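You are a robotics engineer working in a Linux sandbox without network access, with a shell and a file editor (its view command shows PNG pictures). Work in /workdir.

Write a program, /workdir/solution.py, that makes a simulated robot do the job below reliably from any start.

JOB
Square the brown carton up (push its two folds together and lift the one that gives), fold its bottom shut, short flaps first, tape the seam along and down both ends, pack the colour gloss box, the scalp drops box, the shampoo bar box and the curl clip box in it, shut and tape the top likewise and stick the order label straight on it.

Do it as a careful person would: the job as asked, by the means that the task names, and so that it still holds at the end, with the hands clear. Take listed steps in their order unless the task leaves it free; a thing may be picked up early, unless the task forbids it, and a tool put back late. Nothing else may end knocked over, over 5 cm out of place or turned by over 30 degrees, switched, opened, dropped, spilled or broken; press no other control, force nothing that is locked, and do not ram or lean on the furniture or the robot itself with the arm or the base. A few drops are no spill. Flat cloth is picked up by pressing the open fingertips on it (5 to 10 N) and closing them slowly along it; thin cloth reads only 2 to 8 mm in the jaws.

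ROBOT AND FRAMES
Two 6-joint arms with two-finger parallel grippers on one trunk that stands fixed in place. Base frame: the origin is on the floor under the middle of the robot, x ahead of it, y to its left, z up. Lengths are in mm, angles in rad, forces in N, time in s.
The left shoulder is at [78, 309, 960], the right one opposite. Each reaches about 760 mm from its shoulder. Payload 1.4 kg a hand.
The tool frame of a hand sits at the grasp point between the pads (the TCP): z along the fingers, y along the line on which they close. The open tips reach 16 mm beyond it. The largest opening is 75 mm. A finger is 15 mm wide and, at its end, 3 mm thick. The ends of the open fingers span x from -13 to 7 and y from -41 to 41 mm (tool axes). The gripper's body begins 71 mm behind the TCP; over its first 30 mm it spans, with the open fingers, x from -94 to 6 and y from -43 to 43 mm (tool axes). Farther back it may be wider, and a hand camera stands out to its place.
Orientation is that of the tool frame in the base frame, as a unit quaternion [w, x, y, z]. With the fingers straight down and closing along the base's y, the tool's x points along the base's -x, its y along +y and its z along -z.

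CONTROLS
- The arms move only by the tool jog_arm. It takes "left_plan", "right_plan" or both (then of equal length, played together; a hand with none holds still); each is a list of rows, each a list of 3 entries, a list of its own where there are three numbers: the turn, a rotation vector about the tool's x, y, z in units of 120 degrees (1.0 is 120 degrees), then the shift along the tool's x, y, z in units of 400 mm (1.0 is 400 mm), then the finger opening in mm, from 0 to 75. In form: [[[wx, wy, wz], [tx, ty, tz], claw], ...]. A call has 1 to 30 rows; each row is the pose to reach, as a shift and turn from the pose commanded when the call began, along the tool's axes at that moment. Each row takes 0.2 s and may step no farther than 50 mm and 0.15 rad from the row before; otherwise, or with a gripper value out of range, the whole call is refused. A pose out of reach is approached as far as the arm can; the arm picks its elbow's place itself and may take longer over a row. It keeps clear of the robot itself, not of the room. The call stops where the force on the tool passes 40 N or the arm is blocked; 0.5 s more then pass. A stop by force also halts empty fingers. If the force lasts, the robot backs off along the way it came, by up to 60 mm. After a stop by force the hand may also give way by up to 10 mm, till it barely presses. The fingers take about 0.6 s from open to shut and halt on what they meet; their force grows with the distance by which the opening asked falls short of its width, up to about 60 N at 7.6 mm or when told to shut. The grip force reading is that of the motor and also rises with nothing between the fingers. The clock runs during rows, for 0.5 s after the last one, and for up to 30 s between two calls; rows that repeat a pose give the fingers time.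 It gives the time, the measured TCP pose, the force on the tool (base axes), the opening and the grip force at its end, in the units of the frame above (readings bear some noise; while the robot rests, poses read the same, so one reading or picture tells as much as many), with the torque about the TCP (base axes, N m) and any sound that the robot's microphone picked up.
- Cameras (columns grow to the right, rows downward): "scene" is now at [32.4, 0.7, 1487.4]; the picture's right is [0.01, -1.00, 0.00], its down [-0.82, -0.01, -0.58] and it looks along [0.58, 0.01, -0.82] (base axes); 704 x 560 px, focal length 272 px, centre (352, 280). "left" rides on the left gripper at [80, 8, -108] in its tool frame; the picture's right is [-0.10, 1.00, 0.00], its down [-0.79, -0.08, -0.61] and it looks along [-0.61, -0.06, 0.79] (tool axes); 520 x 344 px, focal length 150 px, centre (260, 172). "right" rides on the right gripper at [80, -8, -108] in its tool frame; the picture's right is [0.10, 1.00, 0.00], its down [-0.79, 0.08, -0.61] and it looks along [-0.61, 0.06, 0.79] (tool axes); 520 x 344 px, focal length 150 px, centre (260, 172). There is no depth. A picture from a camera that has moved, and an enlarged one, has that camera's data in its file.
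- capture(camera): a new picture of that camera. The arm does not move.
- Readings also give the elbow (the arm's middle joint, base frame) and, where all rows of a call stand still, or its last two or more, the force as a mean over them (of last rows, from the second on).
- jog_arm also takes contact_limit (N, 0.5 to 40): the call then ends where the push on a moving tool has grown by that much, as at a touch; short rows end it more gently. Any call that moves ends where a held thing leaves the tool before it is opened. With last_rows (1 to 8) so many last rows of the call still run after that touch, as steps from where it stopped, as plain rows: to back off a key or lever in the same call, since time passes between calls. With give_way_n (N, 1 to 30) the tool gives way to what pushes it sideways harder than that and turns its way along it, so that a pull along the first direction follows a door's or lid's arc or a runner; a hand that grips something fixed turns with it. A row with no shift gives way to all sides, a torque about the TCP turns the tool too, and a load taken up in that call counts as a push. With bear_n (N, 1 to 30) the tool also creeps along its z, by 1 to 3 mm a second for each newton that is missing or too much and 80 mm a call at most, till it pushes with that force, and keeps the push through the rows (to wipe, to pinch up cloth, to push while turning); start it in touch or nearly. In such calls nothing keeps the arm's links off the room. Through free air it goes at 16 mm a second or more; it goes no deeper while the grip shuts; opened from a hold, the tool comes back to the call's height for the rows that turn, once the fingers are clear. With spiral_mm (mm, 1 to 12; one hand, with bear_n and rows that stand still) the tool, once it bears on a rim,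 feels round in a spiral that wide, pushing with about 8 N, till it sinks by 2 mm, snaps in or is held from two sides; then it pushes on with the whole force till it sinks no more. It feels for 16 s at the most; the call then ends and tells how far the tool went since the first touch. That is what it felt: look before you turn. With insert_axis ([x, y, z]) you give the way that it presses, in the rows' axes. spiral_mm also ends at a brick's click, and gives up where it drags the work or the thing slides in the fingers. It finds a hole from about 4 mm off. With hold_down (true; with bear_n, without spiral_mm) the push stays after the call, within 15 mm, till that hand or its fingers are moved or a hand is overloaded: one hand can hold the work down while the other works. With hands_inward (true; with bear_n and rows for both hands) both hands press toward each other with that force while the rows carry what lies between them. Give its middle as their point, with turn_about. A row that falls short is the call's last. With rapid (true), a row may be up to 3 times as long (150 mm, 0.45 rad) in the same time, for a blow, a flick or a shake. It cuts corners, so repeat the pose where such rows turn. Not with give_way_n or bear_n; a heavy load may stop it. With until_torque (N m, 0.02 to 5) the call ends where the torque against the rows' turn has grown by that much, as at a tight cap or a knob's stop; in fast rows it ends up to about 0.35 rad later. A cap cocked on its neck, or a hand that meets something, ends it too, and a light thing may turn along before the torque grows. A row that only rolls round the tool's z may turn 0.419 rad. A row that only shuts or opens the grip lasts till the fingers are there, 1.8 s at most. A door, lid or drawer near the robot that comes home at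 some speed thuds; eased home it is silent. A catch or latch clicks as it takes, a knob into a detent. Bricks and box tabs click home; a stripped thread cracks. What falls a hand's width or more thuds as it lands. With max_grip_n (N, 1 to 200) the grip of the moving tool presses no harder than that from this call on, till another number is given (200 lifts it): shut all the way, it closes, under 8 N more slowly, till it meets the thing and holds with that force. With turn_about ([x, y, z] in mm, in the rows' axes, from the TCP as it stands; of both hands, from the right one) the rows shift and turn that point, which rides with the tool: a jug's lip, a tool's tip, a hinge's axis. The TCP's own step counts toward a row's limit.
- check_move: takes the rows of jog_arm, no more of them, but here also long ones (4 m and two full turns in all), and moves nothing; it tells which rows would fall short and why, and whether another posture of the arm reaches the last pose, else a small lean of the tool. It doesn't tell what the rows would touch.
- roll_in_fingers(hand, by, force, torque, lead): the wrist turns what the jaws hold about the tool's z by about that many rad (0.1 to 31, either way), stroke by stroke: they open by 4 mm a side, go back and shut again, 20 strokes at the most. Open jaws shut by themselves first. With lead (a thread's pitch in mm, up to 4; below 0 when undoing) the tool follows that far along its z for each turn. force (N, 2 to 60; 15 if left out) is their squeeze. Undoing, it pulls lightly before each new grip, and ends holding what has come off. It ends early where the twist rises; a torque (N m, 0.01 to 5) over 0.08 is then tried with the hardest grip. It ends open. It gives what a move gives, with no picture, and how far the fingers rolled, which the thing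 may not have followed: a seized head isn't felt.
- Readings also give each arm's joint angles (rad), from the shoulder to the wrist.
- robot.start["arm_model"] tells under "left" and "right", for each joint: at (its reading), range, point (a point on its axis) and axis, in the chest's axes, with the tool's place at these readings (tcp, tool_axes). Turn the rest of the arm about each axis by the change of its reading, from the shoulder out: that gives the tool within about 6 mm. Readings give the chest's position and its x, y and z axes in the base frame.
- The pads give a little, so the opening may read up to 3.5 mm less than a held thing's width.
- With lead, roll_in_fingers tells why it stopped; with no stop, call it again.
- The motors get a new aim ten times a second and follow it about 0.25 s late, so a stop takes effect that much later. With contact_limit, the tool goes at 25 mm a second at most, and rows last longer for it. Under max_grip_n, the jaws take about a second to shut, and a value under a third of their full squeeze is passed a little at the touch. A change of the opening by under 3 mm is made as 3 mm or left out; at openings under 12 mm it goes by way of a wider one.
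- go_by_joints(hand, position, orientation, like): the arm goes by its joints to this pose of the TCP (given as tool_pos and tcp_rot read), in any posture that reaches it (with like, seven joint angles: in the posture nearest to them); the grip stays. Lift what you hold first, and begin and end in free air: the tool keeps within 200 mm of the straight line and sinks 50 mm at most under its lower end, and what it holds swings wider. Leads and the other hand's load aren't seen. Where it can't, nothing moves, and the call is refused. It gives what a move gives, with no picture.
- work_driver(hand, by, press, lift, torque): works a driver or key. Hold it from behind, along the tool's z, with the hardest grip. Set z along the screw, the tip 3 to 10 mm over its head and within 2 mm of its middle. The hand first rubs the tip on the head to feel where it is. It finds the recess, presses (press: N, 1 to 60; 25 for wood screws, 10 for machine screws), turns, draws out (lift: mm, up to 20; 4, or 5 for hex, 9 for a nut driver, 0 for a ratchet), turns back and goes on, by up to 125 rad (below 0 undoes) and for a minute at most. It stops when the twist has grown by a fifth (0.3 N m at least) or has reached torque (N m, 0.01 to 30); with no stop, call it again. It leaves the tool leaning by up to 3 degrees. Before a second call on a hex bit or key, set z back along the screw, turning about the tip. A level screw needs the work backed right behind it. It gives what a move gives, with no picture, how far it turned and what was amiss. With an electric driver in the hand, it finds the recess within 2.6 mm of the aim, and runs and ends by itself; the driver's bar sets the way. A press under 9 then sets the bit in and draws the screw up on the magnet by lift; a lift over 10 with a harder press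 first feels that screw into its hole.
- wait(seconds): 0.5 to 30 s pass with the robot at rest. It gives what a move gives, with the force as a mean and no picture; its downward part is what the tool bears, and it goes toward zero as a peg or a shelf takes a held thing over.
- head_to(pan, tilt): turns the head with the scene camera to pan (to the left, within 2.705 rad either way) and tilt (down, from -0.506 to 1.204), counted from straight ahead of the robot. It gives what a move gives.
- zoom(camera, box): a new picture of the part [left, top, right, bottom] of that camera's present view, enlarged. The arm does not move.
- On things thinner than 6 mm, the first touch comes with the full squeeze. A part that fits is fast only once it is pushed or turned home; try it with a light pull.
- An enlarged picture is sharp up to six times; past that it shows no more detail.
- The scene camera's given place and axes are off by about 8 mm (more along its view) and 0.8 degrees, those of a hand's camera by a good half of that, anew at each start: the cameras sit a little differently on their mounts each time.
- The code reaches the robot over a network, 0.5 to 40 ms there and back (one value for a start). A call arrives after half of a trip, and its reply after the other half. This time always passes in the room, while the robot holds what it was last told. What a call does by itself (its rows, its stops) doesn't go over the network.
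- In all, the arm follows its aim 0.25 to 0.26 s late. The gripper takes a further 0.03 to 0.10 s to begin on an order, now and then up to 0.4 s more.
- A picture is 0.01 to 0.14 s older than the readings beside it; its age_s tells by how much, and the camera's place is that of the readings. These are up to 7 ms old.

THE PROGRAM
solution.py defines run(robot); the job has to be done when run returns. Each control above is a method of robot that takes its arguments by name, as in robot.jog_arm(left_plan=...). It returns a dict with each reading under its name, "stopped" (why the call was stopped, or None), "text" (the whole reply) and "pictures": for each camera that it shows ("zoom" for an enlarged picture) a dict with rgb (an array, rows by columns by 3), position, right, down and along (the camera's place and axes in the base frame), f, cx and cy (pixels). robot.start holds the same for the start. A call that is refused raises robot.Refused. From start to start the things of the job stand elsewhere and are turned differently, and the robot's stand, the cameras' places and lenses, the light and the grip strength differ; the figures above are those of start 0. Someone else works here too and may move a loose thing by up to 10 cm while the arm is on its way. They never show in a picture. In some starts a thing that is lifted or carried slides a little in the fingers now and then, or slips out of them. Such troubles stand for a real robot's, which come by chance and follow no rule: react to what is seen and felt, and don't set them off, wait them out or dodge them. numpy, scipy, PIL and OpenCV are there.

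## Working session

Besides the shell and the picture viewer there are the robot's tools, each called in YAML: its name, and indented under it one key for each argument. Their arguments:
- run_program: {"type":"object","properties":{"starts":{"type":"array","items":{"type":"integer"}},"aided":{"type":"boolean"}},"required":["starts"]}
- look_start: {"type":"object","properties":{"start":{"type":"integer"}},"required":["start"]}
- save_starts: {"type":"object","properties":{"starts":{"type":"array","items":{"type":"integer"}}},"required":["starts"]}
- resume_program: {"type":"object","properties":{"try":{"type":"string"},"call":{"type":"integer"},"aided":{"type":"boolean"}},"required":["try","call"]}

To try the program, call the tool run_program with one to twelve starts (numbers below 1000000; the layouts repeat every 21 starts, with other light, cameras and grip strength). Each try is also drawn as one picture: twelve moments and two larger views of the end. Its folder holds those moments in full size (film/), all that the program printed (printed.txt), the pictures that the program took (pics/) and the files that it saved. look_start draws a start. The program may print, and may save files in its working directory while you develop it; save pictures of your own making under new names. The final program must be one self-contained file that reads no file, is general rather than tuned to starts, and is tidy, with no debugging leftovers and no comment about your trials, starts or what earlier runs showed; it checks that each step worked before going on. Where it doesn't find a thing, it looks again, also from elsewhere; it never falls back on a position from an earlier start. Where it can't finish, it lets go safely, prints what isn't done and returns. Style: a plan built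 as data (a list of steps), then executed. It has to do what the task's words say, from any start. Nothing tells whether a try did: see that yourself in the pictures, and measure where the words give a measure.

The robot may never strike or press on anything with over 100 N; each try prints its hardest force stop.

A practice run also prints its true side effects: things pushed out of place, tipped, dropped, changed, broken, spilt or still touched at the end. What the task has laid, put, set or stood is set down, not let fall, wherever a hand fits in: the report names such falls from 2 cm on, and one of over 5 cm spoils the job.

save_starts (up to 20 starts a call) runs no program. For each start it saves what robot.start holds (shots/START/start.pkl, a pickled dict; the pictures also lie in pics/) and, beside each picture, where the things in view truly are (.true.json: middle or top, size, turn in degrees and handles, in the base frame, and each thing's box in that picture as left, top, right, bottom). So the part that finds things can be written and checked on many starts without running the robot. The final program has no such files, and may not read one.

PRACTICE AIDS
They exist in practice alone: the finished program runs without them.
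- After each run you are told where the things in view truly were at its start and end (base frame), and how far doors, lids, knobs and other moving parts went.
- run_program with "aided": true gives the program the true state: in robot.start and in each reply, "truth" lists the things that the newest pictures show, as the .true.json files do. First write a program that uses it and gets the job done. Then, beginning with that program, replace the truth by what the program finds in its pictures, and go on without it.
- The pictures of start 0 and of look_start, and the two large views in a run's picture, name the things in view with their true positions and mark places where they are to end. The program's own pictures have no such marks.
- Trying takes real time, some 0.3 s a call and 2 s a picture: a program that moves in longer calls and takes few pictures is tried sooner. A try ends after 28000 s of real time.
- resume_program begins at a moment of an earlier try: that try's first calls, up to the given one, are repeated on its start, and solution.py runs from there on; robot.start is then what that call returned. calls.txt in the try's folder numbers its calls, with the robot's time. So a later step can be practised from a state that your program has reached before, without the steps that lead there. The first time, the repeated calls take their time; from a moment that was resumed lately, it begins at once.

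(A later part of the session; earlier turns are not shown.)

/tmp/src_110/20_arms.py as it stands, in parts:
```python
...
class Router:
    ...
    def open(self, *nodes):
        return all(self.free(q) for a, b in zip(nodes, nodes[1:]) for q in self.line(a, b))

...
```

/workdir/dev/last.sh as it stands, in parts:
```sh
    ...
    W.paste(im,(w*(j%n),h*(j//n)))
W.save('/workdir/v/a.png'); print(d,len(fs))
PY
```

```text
truly, at the end (base frame, mm): brown carton middle [510.0, -117.0, 790.0], turned -67.0 degrees; scalp drops box middle [443.0, -101.0, 765.0], turned -156.0 degrees; shampoo bar box middle [382.0, -113.0, 798.0], turned 24.0 degrees; curl clip box middle [443.0, -85.0, 796.0], turned 23.0 degrees; order label middle [404.0, -154.0, 840.0], turned 23.0 degrees; red tape gun middle [535.0, -560.0, 769.0], turned 1.0 degrees; brown carton right wall middle [485.0, -253.0, 790.0], turned to 87.4 degrees (shut 90.0, open 0.0); brown carton right top flap middle [469.0, -219.0, 834.0], turned to 89.9 degrees (shut 90.0, open 0.0); brown carton back wall middle [371.0, -184.0, 790.0], turned to 92.6 degrees (shut 90.0, open 0.0); brown carton back top flap middle [406.0, -169.0, 838.0], turned to 90.2 degrees (shut 90.0, open 0.0); carton leaflet middle [837.0, -295.0, 873.0], turned -90.0 degrees
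truly, parts that move: brown carton front bottom flap turns from 90 (shut) to 0 (open) degrees: 0 at the start, 0 to 90.4 on the way, 90 at the end; brown carton back bottom flap turns from 90 (shut) to 0 (open) degrees: 0 at the start, -8.9 to 90.3 on the way, 90 at the end; brown carton left bottom flap turns from 90 (shut) to 0 (open) degrees: 0 at the start, -0.1 to 152.2 on the way, 89.7 at the end; brown carton back wall turns from 90 (shut) to 0 (open) degrees: 178 at the start, 45 to 178 on the way, 92.6 at the end; brown carton left wall turns from 90 (shut) to 0 (open) degrees: 2 at the start, 2 to 135 on the way, 87.4 at the end; brown carton left top flap turns from 90 (shut) to 0 (open) degrees: 0 at the start, 0 to 105.3 on the way, 89.9 at the end; brown carton back top flap turns from 90 (shut) to 0 (open) degrees: 0 at the start, -2.4 to 90.3 on the way, 90.2 at the end; brown carton front top flap turns from 90 (shut) to 0 (open) degrees: 0 at the start, -0.9 to 90.3 on the way, 90.2 at the end
The carton is packed, taped and labelled.

start 100: the program ran to its end; ended at 1866 s after 1045 calls; force stops 0; side effects: none; picture: runs/110_start100/film.png
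truly, at the start (base frame, mm): brown carton middle [429.0, -200.0, 742.0], turned -63.0 degrees; colour gloss box middle [436.0, 150.0, 758.0], turned -101.0 degrees; brown carton inside top [391.0, -219.0, 818.0], turned -63.0 degrees; scalp drops box middle [397.0, 64.0, 758.0], turned -117.0 degrees; shampoo bar box middle [360.0, -27.0, 755.0], turned -98.0 degrees; curl clip box middle [498.0, 15.0, 752.0], turned 91.0 degrees; order label middle [678.0, 37.0, 815.0], turned -95.0 degrees; brown carton left bottom flap middle [339.0, -206.0, 748.0], turned to 0.0 degrees (shut 90.0, open 0.0); brown carton front bottom flap middle [352.0, -239.0, 742.0], turned to 0.0 degrees (shut 90.0, open 0.0); brown carton left wall middle [413.0, -168.0, 748.0], turned to 2.0 degrees (shut 90.0, open 0.0); brown carton back bottom flap middle [421.0, -372.0, 751.0], turned to 0.0 degrees (shut 90.0, open 0.0); brown carton back wall middle [498.0, -333.0, 751.0], turned to 178.0 degrees (shut 90.0, open 0.0); brown carton left top flap middle [486.0, -130.0, 748.0], turned to 0.0 degrees (shut 90.0, open 0.0); brown carton front top flap middle [505.0, -160.0, 742.0], turned to 0.0 degrees (shut 90.0, open 0.0); brown carton back top flap middle [574.0, -293.0, 751.0], turned to 0.0 degrees (shut 90.0, open 0.0)
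truly, at the end (base frame, mm): brown carton middle [322.0, -123.0, 790.0], turned 106.0 degrees; colour gloss box middle [404.0, 154.0, 758.0], turned -102.0 degrees; brown carton inside top [396.0, -102.0, 748.0], turned 106.0 degrees; scalp drops box middle [612.0, 245.0, 758.0], turned -76.0 degrees; shampoo bar box middle [423.0, 243.0, 755.0], turned -100.0 degrees; curl clip box middle [519.0, 286.0, 752.0], turned 68.0 degrees; order label middle [678.0, 37.0, 815.0], turned -95.0 degrees; red tape gun middle [492.0, -580.0, 769.0], turned 29.0 degrees; brown carton left top flap middle [426.0, -207.0, 872.0], turned to 1.3 degrees (shut 90.0, open 0.0)
truly, parts that move: brown carton left bottom flap turns from 90 (shut) to 0 (open) degrees: 0 at the start, 0 to 151.8 on the way, 89.8 at the end; brown carton front bottom flap turns from 90 (shut) to 0 (open) degrees: 0 at the start, 0 to 90.4 on the way, 90.1 at the end; brown carton left wall turns from 90 (shut) to 0 (open) degrees: 2 at the start, 2 to 135 on the way, 88.8 at the end; brown carton back bottom flap turns from 90 (shut) to 0 (open) degrees: 0 at the start, -9 to 90.3 on the way, 90.1 at the end; brown carton back wall turns from 90 (shut) to 0 (open) degrees: 178 at the start, 45 to 178 on the way, 91.2 at the end; brown carton left top flap turns from 90 (shut) to 0 (open) degrees: 0 at the start, 0 to 3.3 on the way, 1.3 at the end; brown carton front top flap turns from 90 (shut) to 0 (open) degrees: 0 at the start, 0 to 3.1 on the way, 1.1 at the end; brown carton back top flap turns from 90 (shut) to 0 (open) degrees: 0 at the start, -3.2 to 1.2 on the way, 1 at the end
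turn the carton upright: the carton does not tip over
pack the colour gloss box: the colour gloss box does not get down to its place
pack the colour gloss box: the colour gloss box does not get down to its place
pack the colour gloss box: the colour gloss box does not get down to its place
pack the colour gloss box: the colour gloss box does not get down to its place
Not done: pack the colour gloss box; pack the scalp drops box; pack the shampoo bar box; pack the curl clip box; fold the top's short flaps; fold the top's long flaps; tape the top over one end; tape the top over the other end; lay the label on the carton; press the label down; put the tape gun back.

start 101: the program ran to its end; ended at 2504 s after 1273 calls; force stops 0; side effects: none; picture: runs/110_start101/film.png
truly, at the start (base frame, mm): brown carton middle [427.0, -69.0, 742.0], turned -91.0 degrees; colour gloss box middle [387.0, 365.0, 758.0], turned -97.0 degrees; brown carton inside top [385.0, -69.0, 818.0], turned -91.0 degrees; scalp drops box middle [458.0, 228.0, 758.0], turned -49.0 degrees; shampoo bar box middle [341.0, 110.0, 755.0], turned -88.0 degrees; curl clip box middle [484.0, 119.0, 752.0], turned -100.0 degrees; order label middle [624.0, 176.0, 815.0], turned -99.0 degrees; brown carton left bottom flap middle [345.0, -33.0, 748.0], turned to 0.0 degrees (shut 90.0, open 0.0); brown carton front bottom flap middle [340.0, -68.0, 742.0], turned to 0.0 degrees (shut 90.0, open 0.0); brown carton left wall middle [427.0, -34.0, 748.0], turned to 2.0 degrees (shut 90.0, open 0.0); brown carton back bottom flap middle [338.0, -218.0, 751.0], turned to 0.0 degrees (shut 90.0, open 0.0); brown carton back wall middle [424.0, -219.0, 751.0], turned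 to 178.0 degrees (shut 90.0, open 0.0); brown carton left top flap middle [510.0, -36.0, 748.0], turned to 0.0 degrees (shut 90.0, open 0.0); brown carton front top flap middle [513.0, -71.0, 742.0], turned to 0.0 degrees (shut 90.0, open 0.0); brown carton back top flap middle [510.0, -221.0, 751.0], turned to 0.0 degrees (shut 90.0, open 0.0); label feeder middle [649.0, 172.0, 777.0], turned -99.0 degrees
truly, at the end (base frame, mm): brown carton middle [493.0, -110.0, 790.0], turned -74.0 degrees; scalp drops box middle [433.0, -87.0, 765.0], turned 15.0 degrees; shampoo bar box middle [367.0, -88.0, 798.0], turned 14.0 degrees; curl clip box middle [435.0, -72.0, 796.0], turned 14.0 degrees; order label middle [453.0, -133.0, 840.0], turned -164.0 degrees; red tape gun middle [447.0, -427.0, 769.0], turned 7.0 degrees; brown carton right wall middle [452.0, -242.0, 790.0], turned to 87.5 degrees (shut 90.0, open 0.0); brown carton right top flap middle [440.0, -206.0, 834.0], turned to 90.0 degrees (shut 90.0, open 0.0); brown carton back wall middle [348.0, -160.0, 790.0], turned to 92.5 degrees (shut 90.0, open 0.0); brown carton back top flap middle [384.0, -149.0, 838.0], turned to 90.2 degrees (shut 90.0, open 0.0); brown carton back bottom flap middle [384.0, -149.0, 742.0], turned to 90.0 degrees (shut 90.0, open 0.0); brown carton front top flap middle [457.0, -121.0, 838.0], turned to 90.3 degrees (shut 90.0, open 0.0); brown carton front bottom flap middle [457.0, -121.0, 742.0], turned to 90.0 degrees (shut 90.0, open 0.0); brown carton left top flap middle [401.0, -64.0, 834.0], turned to 89.9 degrees (shut 90.0, open 0.0); brown carton left bottom flap middle [401.0, -64.0, 745.0], turned to 89.7 degrees (shut 90.0, open 0.0); brown carton left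 wall middle [389.0, -28.0, 790.0], turned to 87.5 degrees (shut 90.0, open 0.0)
truly, parts that move: brown carton left bottom flap turns from 90 (shut) to 0 (open) degrees: 0 at the start, -0.1 to 157.1 on the way, 89.7 at the end; brown carton front bottom flap turns from 90 (shut) to 0 (open) degrees: 0 at the start, -2.6 to 90.4 on the way, 90 at the end; brown carton left wall turns from 90 (shut) to 0 (open) degrees: 2 at the start, 2 to 132.6 on the way, 87.5 at the end; brown carton back bottom flap turns from 90 (shut) to 0 (open) degrees: 0 at the start, -12 to 90.3 on the way, 90 at the end; brown carton back wall turns from 90 (shut) to 0 (open) degrees: 178 at the start, 47.4 to 178 on the way, 92.5 at the end; brown carton left top flap turns from 90 (shut) to 0 (open) degrees: 0 at the start, 0 to 105.1 on the way, 89.9 at the end; brown carton front top flap turns from 90 (shut) to 0 (open) degrees: 0 at the start, -0.8 to 90.3 on the way, 90.3 at the end; brown carton back top flap turns from 90 (shut) to 0 (open) degrees: 0 at the start, -17.4 to 90.3 on the way, 90.2 at the end
make room for the carton: the shampoo bar box is no longer where it was
The carton is packed, taped and labelled.

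start 102: the program ran to its end; ended at 2518 s after 1312 calls; force stops 0; side effects: none; picture: runs/110_start102/film.png
truly, at the start (base frame, mm): brown carton middle [459.0, -154.0, 742.0], turned -88.0 degrees; colour gloss box middle [697.0, 190.0, 758.0], turned -93.0 degrees; brown carton inside top [417.0, -155.0, 818.0], turned -88.0 degrees; scalp drops box middle [531.0, 243.0, 758.0], turned -144.0 degrees; shampoo bar box middle [568.0, 28.0, 755.0], turned -152.0 degrees; curl clip box middle [489.0, 149.0, 752.0], turned 90.0 degrees; order label middle [710.0, 61.0, 815.0], turned -98.0 degrees; brown carton front bottom flap middle [372.0, -157.0, 742.0], turned to 0.0 degrees (shut 90.0, open 0.0); brown carton left bottom flap middle [375.0, -122.0, 748.0], turned to 0.0 degrees (shut 90.0, open 0.0); brown carton back bottom flap middle [379.0, -307.0, 751.0], turned to 0.0 degrees (shut 90.0, open 0.0); brown carton left wall middle [457.0, -119.0, 748.0], turned to 2.0 degrees (shut 90.0, open 0.0); brown carton back wall middle [465.0, -303.0, 751.0], turned to 178.0 degrees (shut 90.0, open 0.0); brown carton left top flap middle [540.0, -115.0, 748.0], turned to 0.0 degrees (shut 90.0, open 0.0); brown carton front top flap middle [545.0, -150.0, 742.0], turned to 0.0 degrees (shut 90.0, open 0.0); brown carton back top flap middle [551.0, -300.0, 751.0], turned to 0.0 degrees (shut 90.0, open 0.0); red tape gun middle [580.0, -483.0, 769.0], turned 13.0 degrees
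truly, at the end (base frame, mm): brown carton middle [509.0, -123.0, 790.0], turned -80.0 degrees; colour gloss box middle [395.0, -104.0, 765.0], turned 7.0 degrees; brown carton inside top [433.0, -136.0, 748.0], turned -80.0 degrees; scalp drops box middle [453.0, -90.0, 765.0], turned 8.0 degrees; shampoo bar box middle [389.0, -85.0, 798.0], turned 5.0 degrees; curl clip box middle [452.0, -80.0, 796.0], turned -171.0 degrees; order label middle [470.0, -138.0, 840.0], turned -171.0 degrees; red tape gun middle [573.0, -481.0, 769.0], turned 12.0 degrees; brown carton right wall middle [452.0, -249.0, 790.0], turned to 87.6 degrees (shut 90.0, open 0.0); brown carton right top flap middle [445.0, -212.0, 832.0], turned to 92.8 degrees (shut 90.0, open 0.0); brown carton front top flap middle [471.0, -129.0, 838.0], turned to 90.2 degrees (shut 90.0, open 0.0); brown carton back top flap middle [396.0, -148.0, 838.0], turned to 90.1 degrees (shut 90.0, open 0.0); brown carton front bottom flap middle [471.0, -129.0, 742.0], turned to 90.0 degrees (shut 90.0, open 0.0); brown carton back bottom flap middle [396.0, -148.0, 742.0], turned to 90.0 degrees (shut 90.0, open 0.0); brown carton back wall middle [358.0, -155.0, 790.0], turned to 92.4 degrees (shut 90.0, open 0.0); carton leaflet middle [887.0, -292.0, 873.0], turned -96.0 degrees
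truly, parts that move: brown carton front bottom flap turns from 90 (shut) to 0 (open) degrees: 0 at the start, -2.2 to 90.4 on the way, 90 at the end; brown carton left bottom flap turns from 90 (shut) to 0 (open) degrees: 0 at the start, 0 to 155 on the way, 89.7 at the end; brown carton back bottom flap turns from 90 (shut) to 0 (open) degrees: 0 at the start, -9.7 to 90.3 on the way, 90 at the end; brown carton left wall turns from 90 (shut) to 0 (open) degrees: 2 at the start, 2 to 135 on the way, 87.6 at the end; brown carton back wall turns from 90 (shut) to 0 (open) degrees: 178 at the start, 45 to 178 on the way, 92.4 at the end; brown carton left top flap turns from 90 (shut) to 0 (open) degrees: 0 at the start, -2.6 to 103.5 on the way, 89.9 at the end; brown carton front top flap turns from 90 (shut) to 0 (open) degrees: 0 at the start, -1.1 to 90.6 on the way, 90.2 at the end; brown carton back top flap turns from 90 (shut) to 0 (open) degrees: 0 at the start, -3.6 to 90.3 on the way, 90.1 at the end
tape the bottom over one end: a hand has run into something or lost its hold
The carton is packed, taped and labelled.

start 103: the program ran to its end; ended at 2581 s after 1351 calls; force stops 0; side effects: none; picture: runs/110_start103/film.png
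truly, at the start (base frame, mm): brown carton middle [446.0, -228.0, 742.0], turned -106.0 degrees; colour gloss box middle [444.0, 162.0, 758.0], turned 114.0 degrees; brown carton inside top [406.0, -217.0, 818.0], turned -106.0 degrees; scalp drops box middle [347.0, 36.0, 758.0], turned -90.0 degrees; shampoo bar box middle [356.0, -38.0, 755.0], turned -99.0 degrees; curl clip box middle [504.0, -33.0, 752.0], turned -116.0 degrees; order label middle [614.0, 76.0, 815.0], turned -78.0 degrees; brown carton back bottom flap middle [323.0, -349.0, 751.0], turned to 0.0 degrees (shut 90.0, open 0.0); brown carton front bottom flap middle [363.0, -205.0, 742.0], turned to 0.0 degrees (shut 90.0, open 0.0); brown carton left bottom flap middle [376.0, -172.0, 748.0], turned to 0.0 degrees (shut 90.0, open 0.0); brown carton back wall middle [406.0, -373.0, 751.0], turned to 178.0 degrees (shut 90.0, open 0.0); brown carton left wall middle [456.0, -194.0, 748.0], turned to 2.0 degrees (shut 90.0, open 0.0); brown carton back top flap middle [489.0, -396.0, 751.0], turned to 0.0 degrees (shut 90.0, open 0.0); brown carton front top flap middle [530.0, -251.0, 742.0], turned to 0.0 degrees (shut 90.0, open 0.0); brown carton left top flap middle [535.0, -217.0, 748.0], turned to 0.0 degrees (shut 90.0, open 0.0)
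truly, at the end (base frame, mm): brown carton middle [451.0, -84.0, 790.0], turned -32.0 degrees; colour gloss box middle [362.0, -161.0, 765.0], turned -120.0 degrees; brown carton inside top [410.0, -150.0, 748.0], turned -32.0 degrees; scalp drops box middle [385.0, -108.0, 765.0], turned 60.0 degrees; shampoo bar box middle [347.0, -157.0, 798.0], turned 58.0 degrees; curl clip box middle [376.0, -98.0, 796.0], turned -121.0 degrees; order label middle [444.0, -122.0, 840.0], turned -121.0 degrees; red tape gun middle [503.0, -617.0, 769.0], turned -4.0 degrees; brown carton back wall middle [376.0, -219.0, 790.0], turned to 92.5 degrees (shut 90.0, open 0.0)
truly, parts that move: brown carton back bottom flap turns from 90 (shut) to 0 (open) degrees: 0 at the start, -9.3 to 90.4 on the way, 90 at the end; brown carton front bottom flap turns from 90 (shut) to 0 (open) degrees: 0 at the start, 0 to 90.4 on the way, 90 at the end; brown carton left bottom flap turns from 90 (shut) to 0 (open) degrees: 0 at the start, -0.1 to 153 on the way, 89.7 at the end; brown carton back wall turns from 90 (shut) to 0 (open) degrees: 178 at the start, 45 to 178 on the way, 92.5 at the end; brown carton left wall turns from 90 (shut) to 0 (open) degrees: 2 at the start, 2 to 135 on the way, 87.5 at the end; brown carton back top flap turns from 90 (shut) to 0 (open) degrees: 0 at the start, -2.1 to 90 on the way, 89.8 at the end; brown carton front top flap turns from 90 (shut) to 0 (open) degrees: 0 at the start, -1.2 to 90.6 on the way, 90.2 at the end; brown carton left top flap turns from 90 (shut) to 0 (open) degrees: 0 at the start, -3.9 to 105.1 on the way, 89.9 at the end
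The carton is packed, taped and labelled.

start 104: the program ran to its end; ended at 2449 s after 1276 calls; force stops 0; side effects: none; picture: runs/110_start104/film.png
truly, at the start (base frame, mm): colour gloss box middle [607.0, 288.0, 758.0], turned 67.0 degrees; brown carton inside top [449.0, -101.0, 818.0], turned -87.0 degrees; scalp drops box middle [439.0, 116.0, 758.0], turned -58.0 degrees; shampoo bar box middle [409.0, 302.0, 755.0], turned 130.0 degrees; curl clip box middle [590.0, 114.0, 752.0], turned -81.0 degrees; order label middle [700.0, 107.0, 815.0], turned -84.0 degrees; brown carton left bottom flap middle [407.0, -68.0, 748.0], turned to 0.0 degrees (shut 90.0, open 0.0); brown carton front bottom flap middle [405.0, -104.0, 742.0], turned to 0.0 degrees (shut 90.0, open 0.0); brown carton back bottom flap middle [412.0, -253.0, 751.0], turned to 0.0 degrees (shut 90.0, open 0.0); brown carton left wall middle [489.0, -64.0, 748.0], turned to 2.0 degrees (shut 90.0, open 0.0); brown carton back wall middle [498.0, -249.0, 751.0], turned to 178.0 degrees (shut 90.0, open 0.0); brown carton left top flap middle [572.0, -60.0, 748.0], turned to 0.0 degrees (shut 90.0, open 0.0); brown carton front top flap middle [577.0, -95.0, 742.0], turned to 0.0 degrees (shut 90.0, open 0.0); brown carton back top flap middle [585.0, -245.0, 751.0], turned to 0.0 degrees (shut 90.0, open 0.0)
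truly, at the end (base frame, mm): brown carton middle [505.0, -103.0, 790.0], turned -74.0 degrees; colour gloss box middle [389.0, -97.0, 765.0], turned -165.0 degrees; brown carton inside top [431.0, -124.0, 748.0], turned -74.0 degrees; scalp drops box middle [442.0, -79.0, 765.0], turned 15.0 degrees; shampoo bar box middle [378.0, -79.0, 798.0], turned -166.0 degrees; curl clip box middle [443.0, -64.0, 796.0], turned 16.0 degrees; order label middle [468.0, -129.0, 840.0], turned -165.0 degrees; red tape gun middle [580.0, -477.0, 769.0], turned -2.0 degrees; brown carton right wall middle [462.0, -234.0, 790.0], turned to 87.7 degrees (shut 90.0, open 0.0); brown carton right top flap middle [450.0, -198.0, 831.0], turned to 94.7 degrees (shut 90.0, open 0.0); brown carton back top flap middle [395.0, -140.0, 838.0], turned to 90.2 degrees (shut 90.0, open 0.0); brown carton front top flap middle [468.0, -113.0, 838.0], turned to 90.3 degrees (shut 90.0, open 0.0); brown carton back wall middle [358.0, -150.0, 790.0], turned to 92.3 degrees (shut 90.0, open 0.0); brown carton back bottom flap middle [395.0, -140.0, 742.0], turned to 90.0 degrees (shut 90.0, open 0.0); brown carton front bottom flap middle [468.0, -113.0, 742.0], turned to 90.0 degrees (shut 90.0, open 0.0); carton leaflet middle [871.0, -224.0, 873.0], turned -91.0 degrees
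truly, parts that move: brown carton left bottom flap turns from 90 (shut) to 0 (open) degrees: 0 at the start, 0 to 152.6 on the way, 89.7 at the end; brown carton front bottom flap turns from 90 (shut) to 0 (open) degrees: 0 at the start, -1.7 to 90.4 on the way, 90 at the end; brown carton back bottom flap turns from 90 (shut) to 0 (open) degrees: 0 at the start, -9.5 to 90.3 on the way, 90 at the end; brown carton left wall turns from 90 (shut) to 0 (open) degrees: 2 at the start, 2 to 135 on the way, 87.7 at the end; brown carton back wall turns from 90 (shut) to 0 (open) degrees: 178 at the start, 45 to 178 on the way, 92.3 at the end; brown carton left top flap turns from 90 (shut) to 0 (open) degrees: 0 at the start, -3.6 to 105.3 on the way, 90 at the end; brown carton front top flap turns from 90 (shut) to 0 (open) degrees: 0 at the start, -1 to 90.6 on the way, 90.3 at the end; brown carton back top flap turns from 90 (shut) to 0 (open) degrees: 0 at the start, -2.8 to 90.3 on the way, 90.2 at the end
The carton is packed, taped and labelled.
```

```bash
cd /workdir; ls runs/110_start94 runs/110_start94/film; ls runs/110_start94/pics | grep png | tr '\n' ' '; echo; ls runs/110_start100/pics | grep png | tr '\n' ' '; cat src/74_tape.py
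```

```text
runs/110_start94:
calls.txt
film
film.png
pics
printed.txt
solution.py

runs/110_start94/film:
00_0s.png
01_43s.png
02_123s.png
03_229s.png
04_378s.png
05_588s.png
06_915s.png
07_1134s.png
08_1395s.png
09_1717s.png
10_2356s.png
11_2635s.png
000_left.png 000_right.png 000_scene.png 006_scene.png 007_zoom.png 008_zoom.png 009_zoom.png 014_left.png 019_left.png 024_left.png 029_left.png 034_left.png 040_left.png 045_left.png 051_left.png 056_left.png 061_left.png 070_right.png 075_right.png 082_right.png 088_right.png 094_right.png 099_right.png 1013_zoom.png 1017_zoom.png 1028_zoom.png 1034_zoom.png 104_right.png 1057_zoom.png 1064_zoom.png 1091_zoom.png 1096_zoom.png 109_right.png 1108_zoom.png 1115_zoom.png 1147_zoom.png 114_right.png 1160_zoom.png 1171_zoom.png 118_right.png 1197_zoom.png 1198_zoom.png 1202_zoom.png 1203_zoom.png 1210_zoom.png 1223_zoom.png 1228_right.png 122_scene.png 123_zoom.png 1251_right.png 1267_zoom.png 1268_zoom.png 1278_zoom.png 1279_zoom.png 1285_zoom.png 128_zoom.png 1299_zoom.png 1304_right.png 1327_right.png 132_zoom.png 133_zoom.png 1343_zoom.png 1344_zoom.png 134_zoom.png 1354_zoom.png 1355_zoom.png 135_zoom.png 1361_zoom.png 1375_zoom.png 1380_right.png 1404_right.png 1420_zoom.png 1421_zoom.png 142_zoom.png 1431_zoom.png 1432_zoom.png 1438_zoom.png 1452_zoom.png 1457_right.png 1481_right.png 1497_zoom.png 1498_zoom.png 156_left.png 168_zoom.png 176_zoom.png 190_left.png 199_zoom.png 205_zoom.png 219_left.png 232_zoom.png 233_zoom.png 234_zoom.png 251_zoom.png 278_zoom.png 285_zoom.png 286_zoom.png 301_zoom.png 308_zoom.png 331_zoom.png 339_zoom.png 366_zoom.png 371_zoom.png 383_zoom.png 413_zoom.png 426_zoom.png 432_zoom.png 457_zoom.png 458_zoom.png 462_zoom.png 476_zoom.png 479_zoom.png 486_zoom.png 508_zoom.png 515_zoom.png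 528_zoom.png 533_right.png 557_right.png 570_zoom.png 571_zoom.png 581_zoom.png 582_zoom.png 589_zoom.png 603_zoom.png 608_right.png 632_right.png 648_zoom.png 649_zoom.png 653_zoom.png 654_zoom.png 670_zoom.png 689_zoom.png 702_zoom.png 705_zoom.png 712_zoom.png 727_zoom.png 732_right.png 756_right.png 771_zoom.png 772_zoom.png 776_zoom.png 777_zoom.png 789_zoom.png 802_zoom.png 803_zoom.png 814_zoom.png 825_zoom.png 839_zoom.png 840_zoom.png 841_zoom.png 852_zoom.png 855_zoom.png 859_zoom.png 863_zoom.png 868_zoom.png 880_left.png 895_zoom.png 896_zoom.png 900_zoom.png 906_zoom.png 916_left.png 931_zoom.png 936_zoom.png 937_zoom.png 943_zoom.png 955_left.png 969_zoom.png 973_zoom.png 974_zoom.png 980_zoom.png 994_left.png 
000_left.png 000_right.png 000_scene.png 006_scene.png 007_zoom.png 008_zoom.png 009_zoom.png 014_left.png 019_left.png 024_left.png 029_left.png 034_left.png 040_left.png 045_left.png 051_left.png 056_left.png 061_left.png 070_right.png 075_right.png 082_right.png 088_right.png 094_right.png 099_right.png 1000_zoom.png 1005_zoom.png 1018_left.png 1039_left.png 104_right.png 1055_zoom.png 1056_zoom.png 1062_zoom.png 1075_left.png 1097_left.png 109_right.png 114_right.png 118_right.png 122_scene.png 123_zoom.png 125_zoom.png 126_zoom.png 127_zoom.png 136_zoom.png 151_left.png 163_zoom.png 169_zoom.png 184_left.png 199_zoom.png 206_zoom.png 220_left.png 235_zoom.png 236_zoom.png 237_zoom.png 254_zoom.png 284_zoom.png 291_zoom.png 292_zoom.png 307_zoom.png 314_zoom.png 338_zoom.png 346_zoom.png 373_zoom.png 378_zoom.png 391_zoom.png 421_zoom.png 434_zoom.png 440_zoom.png 466_zoom.png 467_zoom.png 471_zoom.png 485_zoom.png 488_zoom.png 495_zoom.png 518_zoom.png 525_zoom.png 538_zoom.png 543_right.png 568_right.png 582_zoom.png 583_zoom.png 587_zoom.png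 588_zoom.png 604_zoom.png 622_zoom.png 636_zoom.png 639_zoom.png 646_zoom.png 658_zoom.png 664_right.png 687_right.png 701_zoom.png 702_zoom.png 706_zoom.png 707_zoom.png 718_zoom.png 732_zoom.png 733_zoom.png 744_zoom.png 757_zoom.png 758_zoom.png 769_zoom.png 782_zoom.png 786_zoom.png 787_zoom.png 798_zoom.png 810_zoom.png 825_zoom.png 835_zoom.png 846_zoom.png 858_zoom.png 859_zoom.png 860_zoom.png 873_zoom.png 884_zoom.png 887_zoom.png 894_zoom.png 906_left.png 927_left.png 941_zoom.png 942_zoom.png 948_zoom.png 961_left.png 984_left.png 999_zoom.png # ---------------------------------------------------------------- taping

HALF = LENGTH / 2 + BOARD
WORKING_HOLD = on_handle(20, -1)


def gun_eases(job, gun):
    yield from hold_eases(job, GUN, gun, "right", WORKING_HOLD, 1)


def move_gun(job, goals):
    """Carry the gun to one of these goals, or drag it nearer first."""
    how, ease = best_carry(job, GUN, job.things[GUN], goals)
    if ease < BARELY:
        draw_near(job, GUN, goals)
    else:
        carry(job, GUN, *how)


def handy_gun_places(job):
    """Free places from which the right hand can take the gun the way that it works with it, each with its cost."""
    home, others = job.things[GUN], job.solids(GUN, "table", "carton")
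    work = np.array([(*job.work_spot, TABLE + 30, 0)])
    goals = []
    for dx, dy, yaw in grid((-210, 31, 30), (-120, 91, 30), (20, 71, 10)):
        gun = KINDS[GUN].at(home.centre[0] + dx, home.centre[1] + dy, yaw)
        parts = bulk_of(GUN, gun)
        if job.on_table(parts) > 0 and gaps(work, parts).min() > 215 and clearance(parts, others) > 25 and (ease := least(gun_eases(job, gun))) > 0.3:
            goals.append((norm((dx, dy)) / 600 + abs(yaw - home.yaw) / 300 + 1 - ease, gun))
    return goals


def take_gun(job):
    for enough in (0.3, 0.2, 0.1, BARELY):
        gun = find(job, GUN)
        job.gun_home = job.gun_home or gun
        if least(gun_eases(job, gun)) > enough:
            return take(job, GUN, "right", WORKING_HOLD)
        move_gun(job, handy_gun_places(job))
    raise Failed("the tape gun does not get within reach")


def return_gun(job):
    for _ in range(4):
        gun = find(job, GUN)
        if norm(gun.centre - job.gun_home.centre) < 15 and abs(wrap(gun.yaw - job.gun_home.yaw)) < 8:
            return
        move_gun(job, [(0, job.gun_home)])
    raise Failed("the tape gun does not get back to its place")


def rolling(job, along, above, pitch, ahead=0.0, down=0.0):
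    """The gun with its roller so far along the seam and above it, its handle so steeply ahead, and pushing so hard ahead and down."""
    d = seam_way(job.carton)
    u, w = -cos(pitch) * d - sin(pitch) * EZ, cos(pitch) * EZ - sin(pitch) * d
    axes, roller, force = np.column_stack([u, w, np.cross(u, w)]), on_seam(job.carton, along, above), ahead * d - down * EZ
    way = job.held.at(Solid(roller - axes @ ROLLER, axes, ZERO), force)
    return replace(way, torque=np.cross(roller - way.p, force) / 1000)


def roll_on(job, points, **pace):
    job.body.move(right=[rolling(job, *point) for point in points], hold=1, **pace, tag='roll')
    check_held(job)
    if (job.body.right.goal.p - job.body.right.p) @ seam_way(job.carton) > 24:
        raise Failed("the tape gun is caught")


def roll_up(job):
    """Up the right end, and lightly over its edge, where the roller would else catch on the flaps' ends or leap ahead."""
    roll_on(job, [(-HALF - 12, -58, 125, 6)] * 2, step=4)
    roll_on(job, [(-HALF - 12, -13, 125, 6, -1)], step=3)
    roll_on(job, [(-HALF - 12, 24, 115), (-HALF + 19, 22, 100)], step=5, turn=4, exact=2)
    roll_on(job, [(-HALF + 19, 12, 100, 1, 6)] * 2, step=3)


def shows_tape(picture, points, across):
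    """Whether at each of these points the picture is much less blue than the bare board to the sides of it."""
    def blueness(*offsets):
        patches = [np.array(points) + offset * across for offset in offsets]
        return np.median(sample(picture.tones, picture.pixels(np.array(patches))) @ vec(0, 0, -1), axis=0)

    log('   tape', (blueness(-60, -50, 50, 60) - blueness(-12, -8, 8, 12)).round(2).tolist())
    return (blueness(-60, -50, 50, 60) - blueness(-12, -8, 8, 12) > 0.15).all()


def check_tape(job, end):
    """See that tape lies on the right half of the seam, and well down the right end."""
    job.carton = job.carton.folded(WALLS, end, 90)
    job.park()
    carton = measure(job, job.carton.folded(LONG, end, 52), shear=1)
    d = seam_way(carton)
    across = np.cross(d, EZ)
    if not shows_tape(job.eyes.look("scene", carton.centre, 400), [on_seam(carton, along) for along in range(-105, 16, 10)], across):
        raise Failed("the tape does not lie along the seam")
    picture = view(job, "right", on_seam(carton, -HALF, -30), d - 0.4 * EZ, 230, 220)
    if not shows_tape(picture, [on_seam(carton, -HALF, -below) for below in (14, 22, 30, 38, 46)], across):
        raise Failed("the tape does not reach down the end")


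def stroke(job, end):
    """Tape one end wall from below, over its edge and on along the seam, while the left hand holds the carton and its flaps."""
    body, carton = job.body, measure(job, *(job.carton.folded(LONG, end, angle) for angle in (52, 90)), shear=1)
    if min(carton.flaps[name, end] for name in LONG) < 90:
        fold_long(job, end)
    wall = max((name for name in SHORT if (name, end) not in job.taped), key=lambda name: carton.wall(name).axes[:, 1] @ heading(WORK_YAW))
    bring(job, job.work_spot, WORK_YAW + 180 * (wall == "left"), 30)
    take_gun(job)
    hold_shut(job, end, rolling(job, -32, 12, 80))
    job.travel(right=rolling(job, -HALF - 45, -58, 125))
    reseat(job)
    if job.held.slid() > 30:
        raise Failed("the tape gun has slid in the fingers")
    body.move(right=rolling(job, -HALF - 22, -58, 125), step=10, exact=2, tag='near')
    roll_up(job)
    roll_on(job, [(-74, 12, 100, 1.5, 6), (-32, 12, 80, 1.5, 6)], step=6, turn=3)
    body.move(left=[body.left.goal.moved(ZERO, ZERO), body.left.goal.moved(45 * unit(EZ - body.left.goal.R[:, 2]), ZERO)], step=15)
    job.park("left")
    roll_on(job, [(40, 12, 70, 1.5, 6)], step=8)
    body.move(right=[rolling(job, 40, 12, 70), rolling(job, 40, 55, 70)], step=8)
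    job.stroked = wall
    put_back(job)


def tape(job, end):
    if not job.stroked:
        stroke(job, end)
    wall, job.stroked = job.stroked, None
    check_tape(job, end)
    job.taped.add((wall, end))
```

View /workdir/runs/110_start94/film.png

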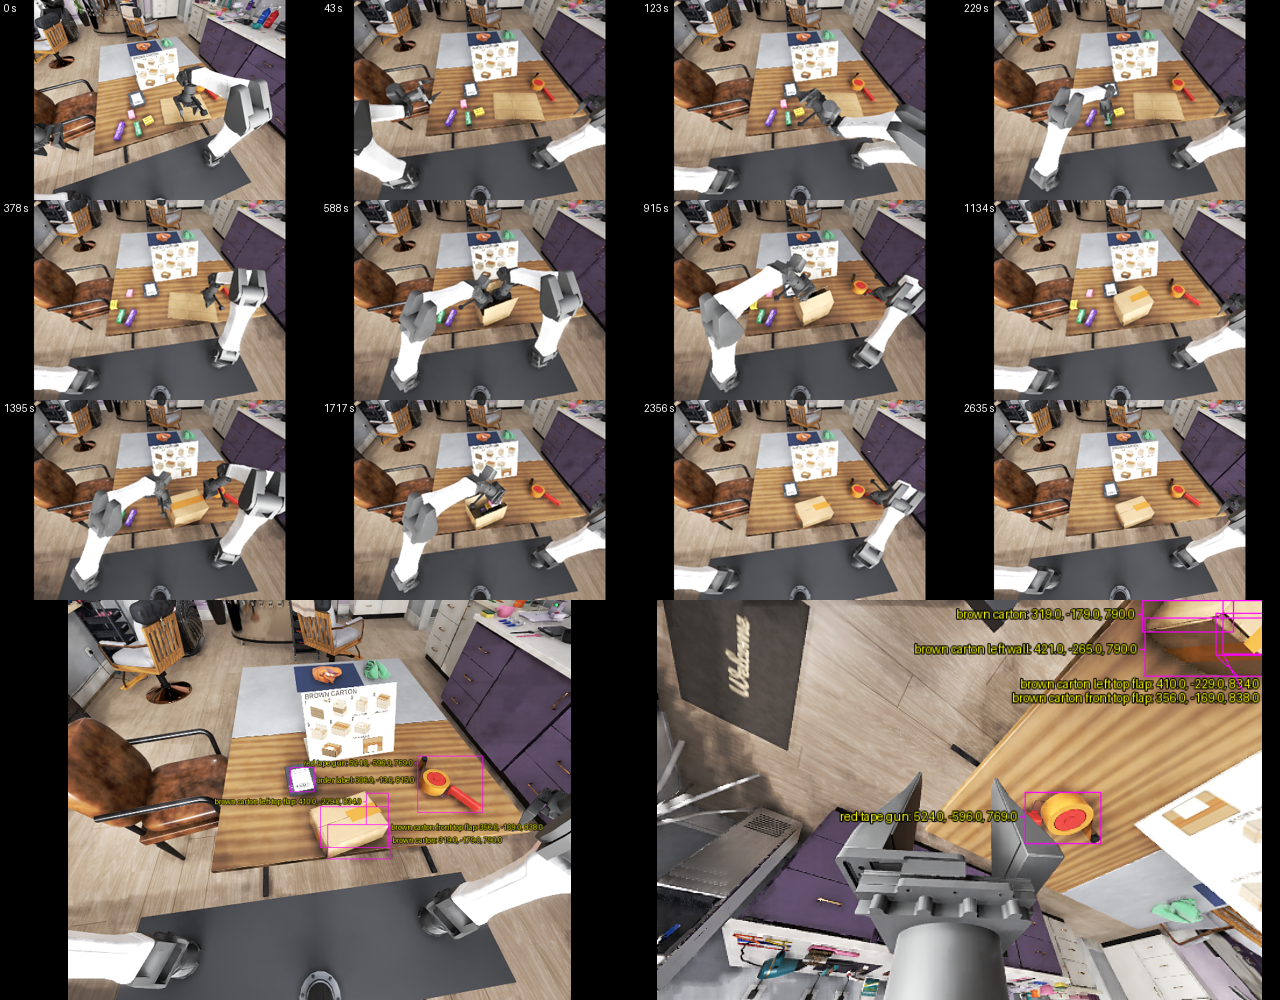

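```bash
cd /workdir; cat > dev/sh.py <<'EOF'
import sys,numpy as np,cv2
from PIL import Image
run,cols=sys.argv[1],int(sys.argv[2]); import glob
ims=[]
for n in sys.argv[3:]:
    f=glob.glob(f'/workdir/runs/{run}/pics/{n}_*.png')[0] if '/' not in n else glob.glob(f'/workdir/runs/{n}*.png')[0]
    im=np.array(Image.open(f).convert('RGB')); w=1500//cols; im=cv2.resize(im,(w,int(w*im.shape[0]/im.shape[1])),interpolation=cv2.INTER_AREA)
    cv2.putText(im,n,(4,16),0,.55,(0,255,255),2); ims.append(im)
h=max(i.shape[0] for i in ims); W=np.zeros((h*((len(ims)+cols-1)//cols),w*cols,3),np.uint8)
for k,i in enumerate(ims): W[k//cols*h:k//cols*h+i.shape[0],k%cols*w:(k%cols+1)*w]=i
Image.fromarray(W).save('/workdir/v/a.png')
EOF
python3 dev/sh.py 110_start94 4 570 571 648 649 1267 1268 1343 1344 1420 1421 1497 1498
```

```text
(no output)
```

View /workdir/v/a.png

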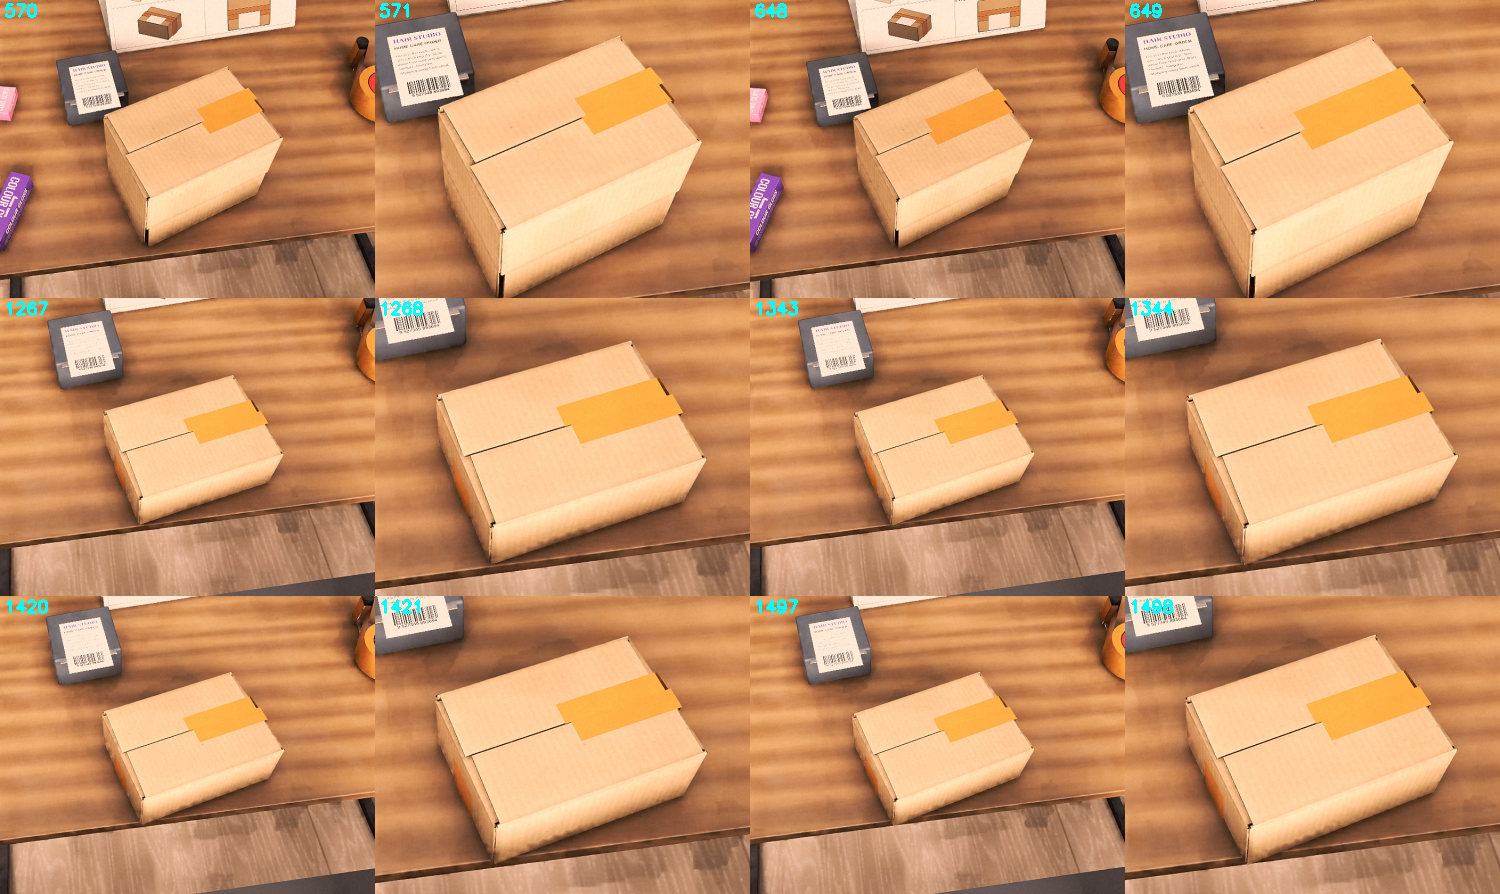

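```bash
cd /workdir; grep -n "GUN" src/45_fit.py | cut -c1-260; grep -n "GUN: Kind" -B8 -A6 src/45_fit.py | cut -c1-220
```

```text
241:GUN_RED = [block((-90, -17.5, -1), (128, 25, 22)), block(ROLL + 24 * EZ, (75, 75, 1), Drum)]
245:    GUN: Kind((307, 125, 58), hued(0, 12, 0.45), 0.68, yaws=range(-180, 180, 5), tinted=GUN_RED,
246:              shown=GUN_RED + [block(ROLL, (107, 107, 48), Drum), block(ROLLER, (24, 24, 54), Drum), block(ROLL + 26 * EZ, (28, 28, 5), Drum)],
237-
238-
239-FLAT = Carton(ZERO, np.column_stack([EY, EZ, EX]), 2.0)
240-FLAT_KIND = Kind((LENGTH, WIDTH, 0), cardboard, 0.5, 0.0, range(45, 136, 5), FLAT.placed(0, 0, 0).solids())
241-GUN_RED = [block((-90, -17.5, -1), (128, 25, 22)), block(ROLL + 24 * EZ, (75, 75, 1), Drum)]
242-EASEL = block((-29, 0, 0), (2, 420, 297), axes=rot(EY, 27))
243-KINDS = {
244-    **{name: Kind(size, hued(*tint)) for (name, size), tint in zip(BOXES.items(), ((264, 18, 0.3), (145, 28, 0.14), (56, 11, 0.35, 0.1), (322, 27, 0.17, 0)))},
245:    GUN: Kind((307, 125, 58), hued(0, 12, 0.45), 0.68, yaws=range(-180, 180, 5), tinted=GUN_RED,
246-              shown=GUN_RED + [block(ROLL, (107, 107, 48), Drum), block(ROLLER, (24, 24, 54), Drum), block(ROLL + 26 * EZ, (28, 28, 5), Drum)],
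247-              bulk=[block((-90, -17.5, -4), (128, 25, 40)), block(ROLL, (100, 100, 58)), block((110, -35, 0), (87, 55, 58))]),
248-    LABEL: Kind((114, 76, 0.8), white, 0.9, TABLE + 74.6),
249-    "label feeder": Kind((118, 120, 75)),
250-    "leaflet": Kind((193, 420, 265), white, 0.6, yaws=range(-30, 31, 3), shown=[EASEL], tinted=[block((-45, 0, -125), (110, 430, 2))],
251-                    bulk=[replace(EASEL, size=vec(8, 420, 297)), block((67, 0, 0), (60, 420, 265))]),
```

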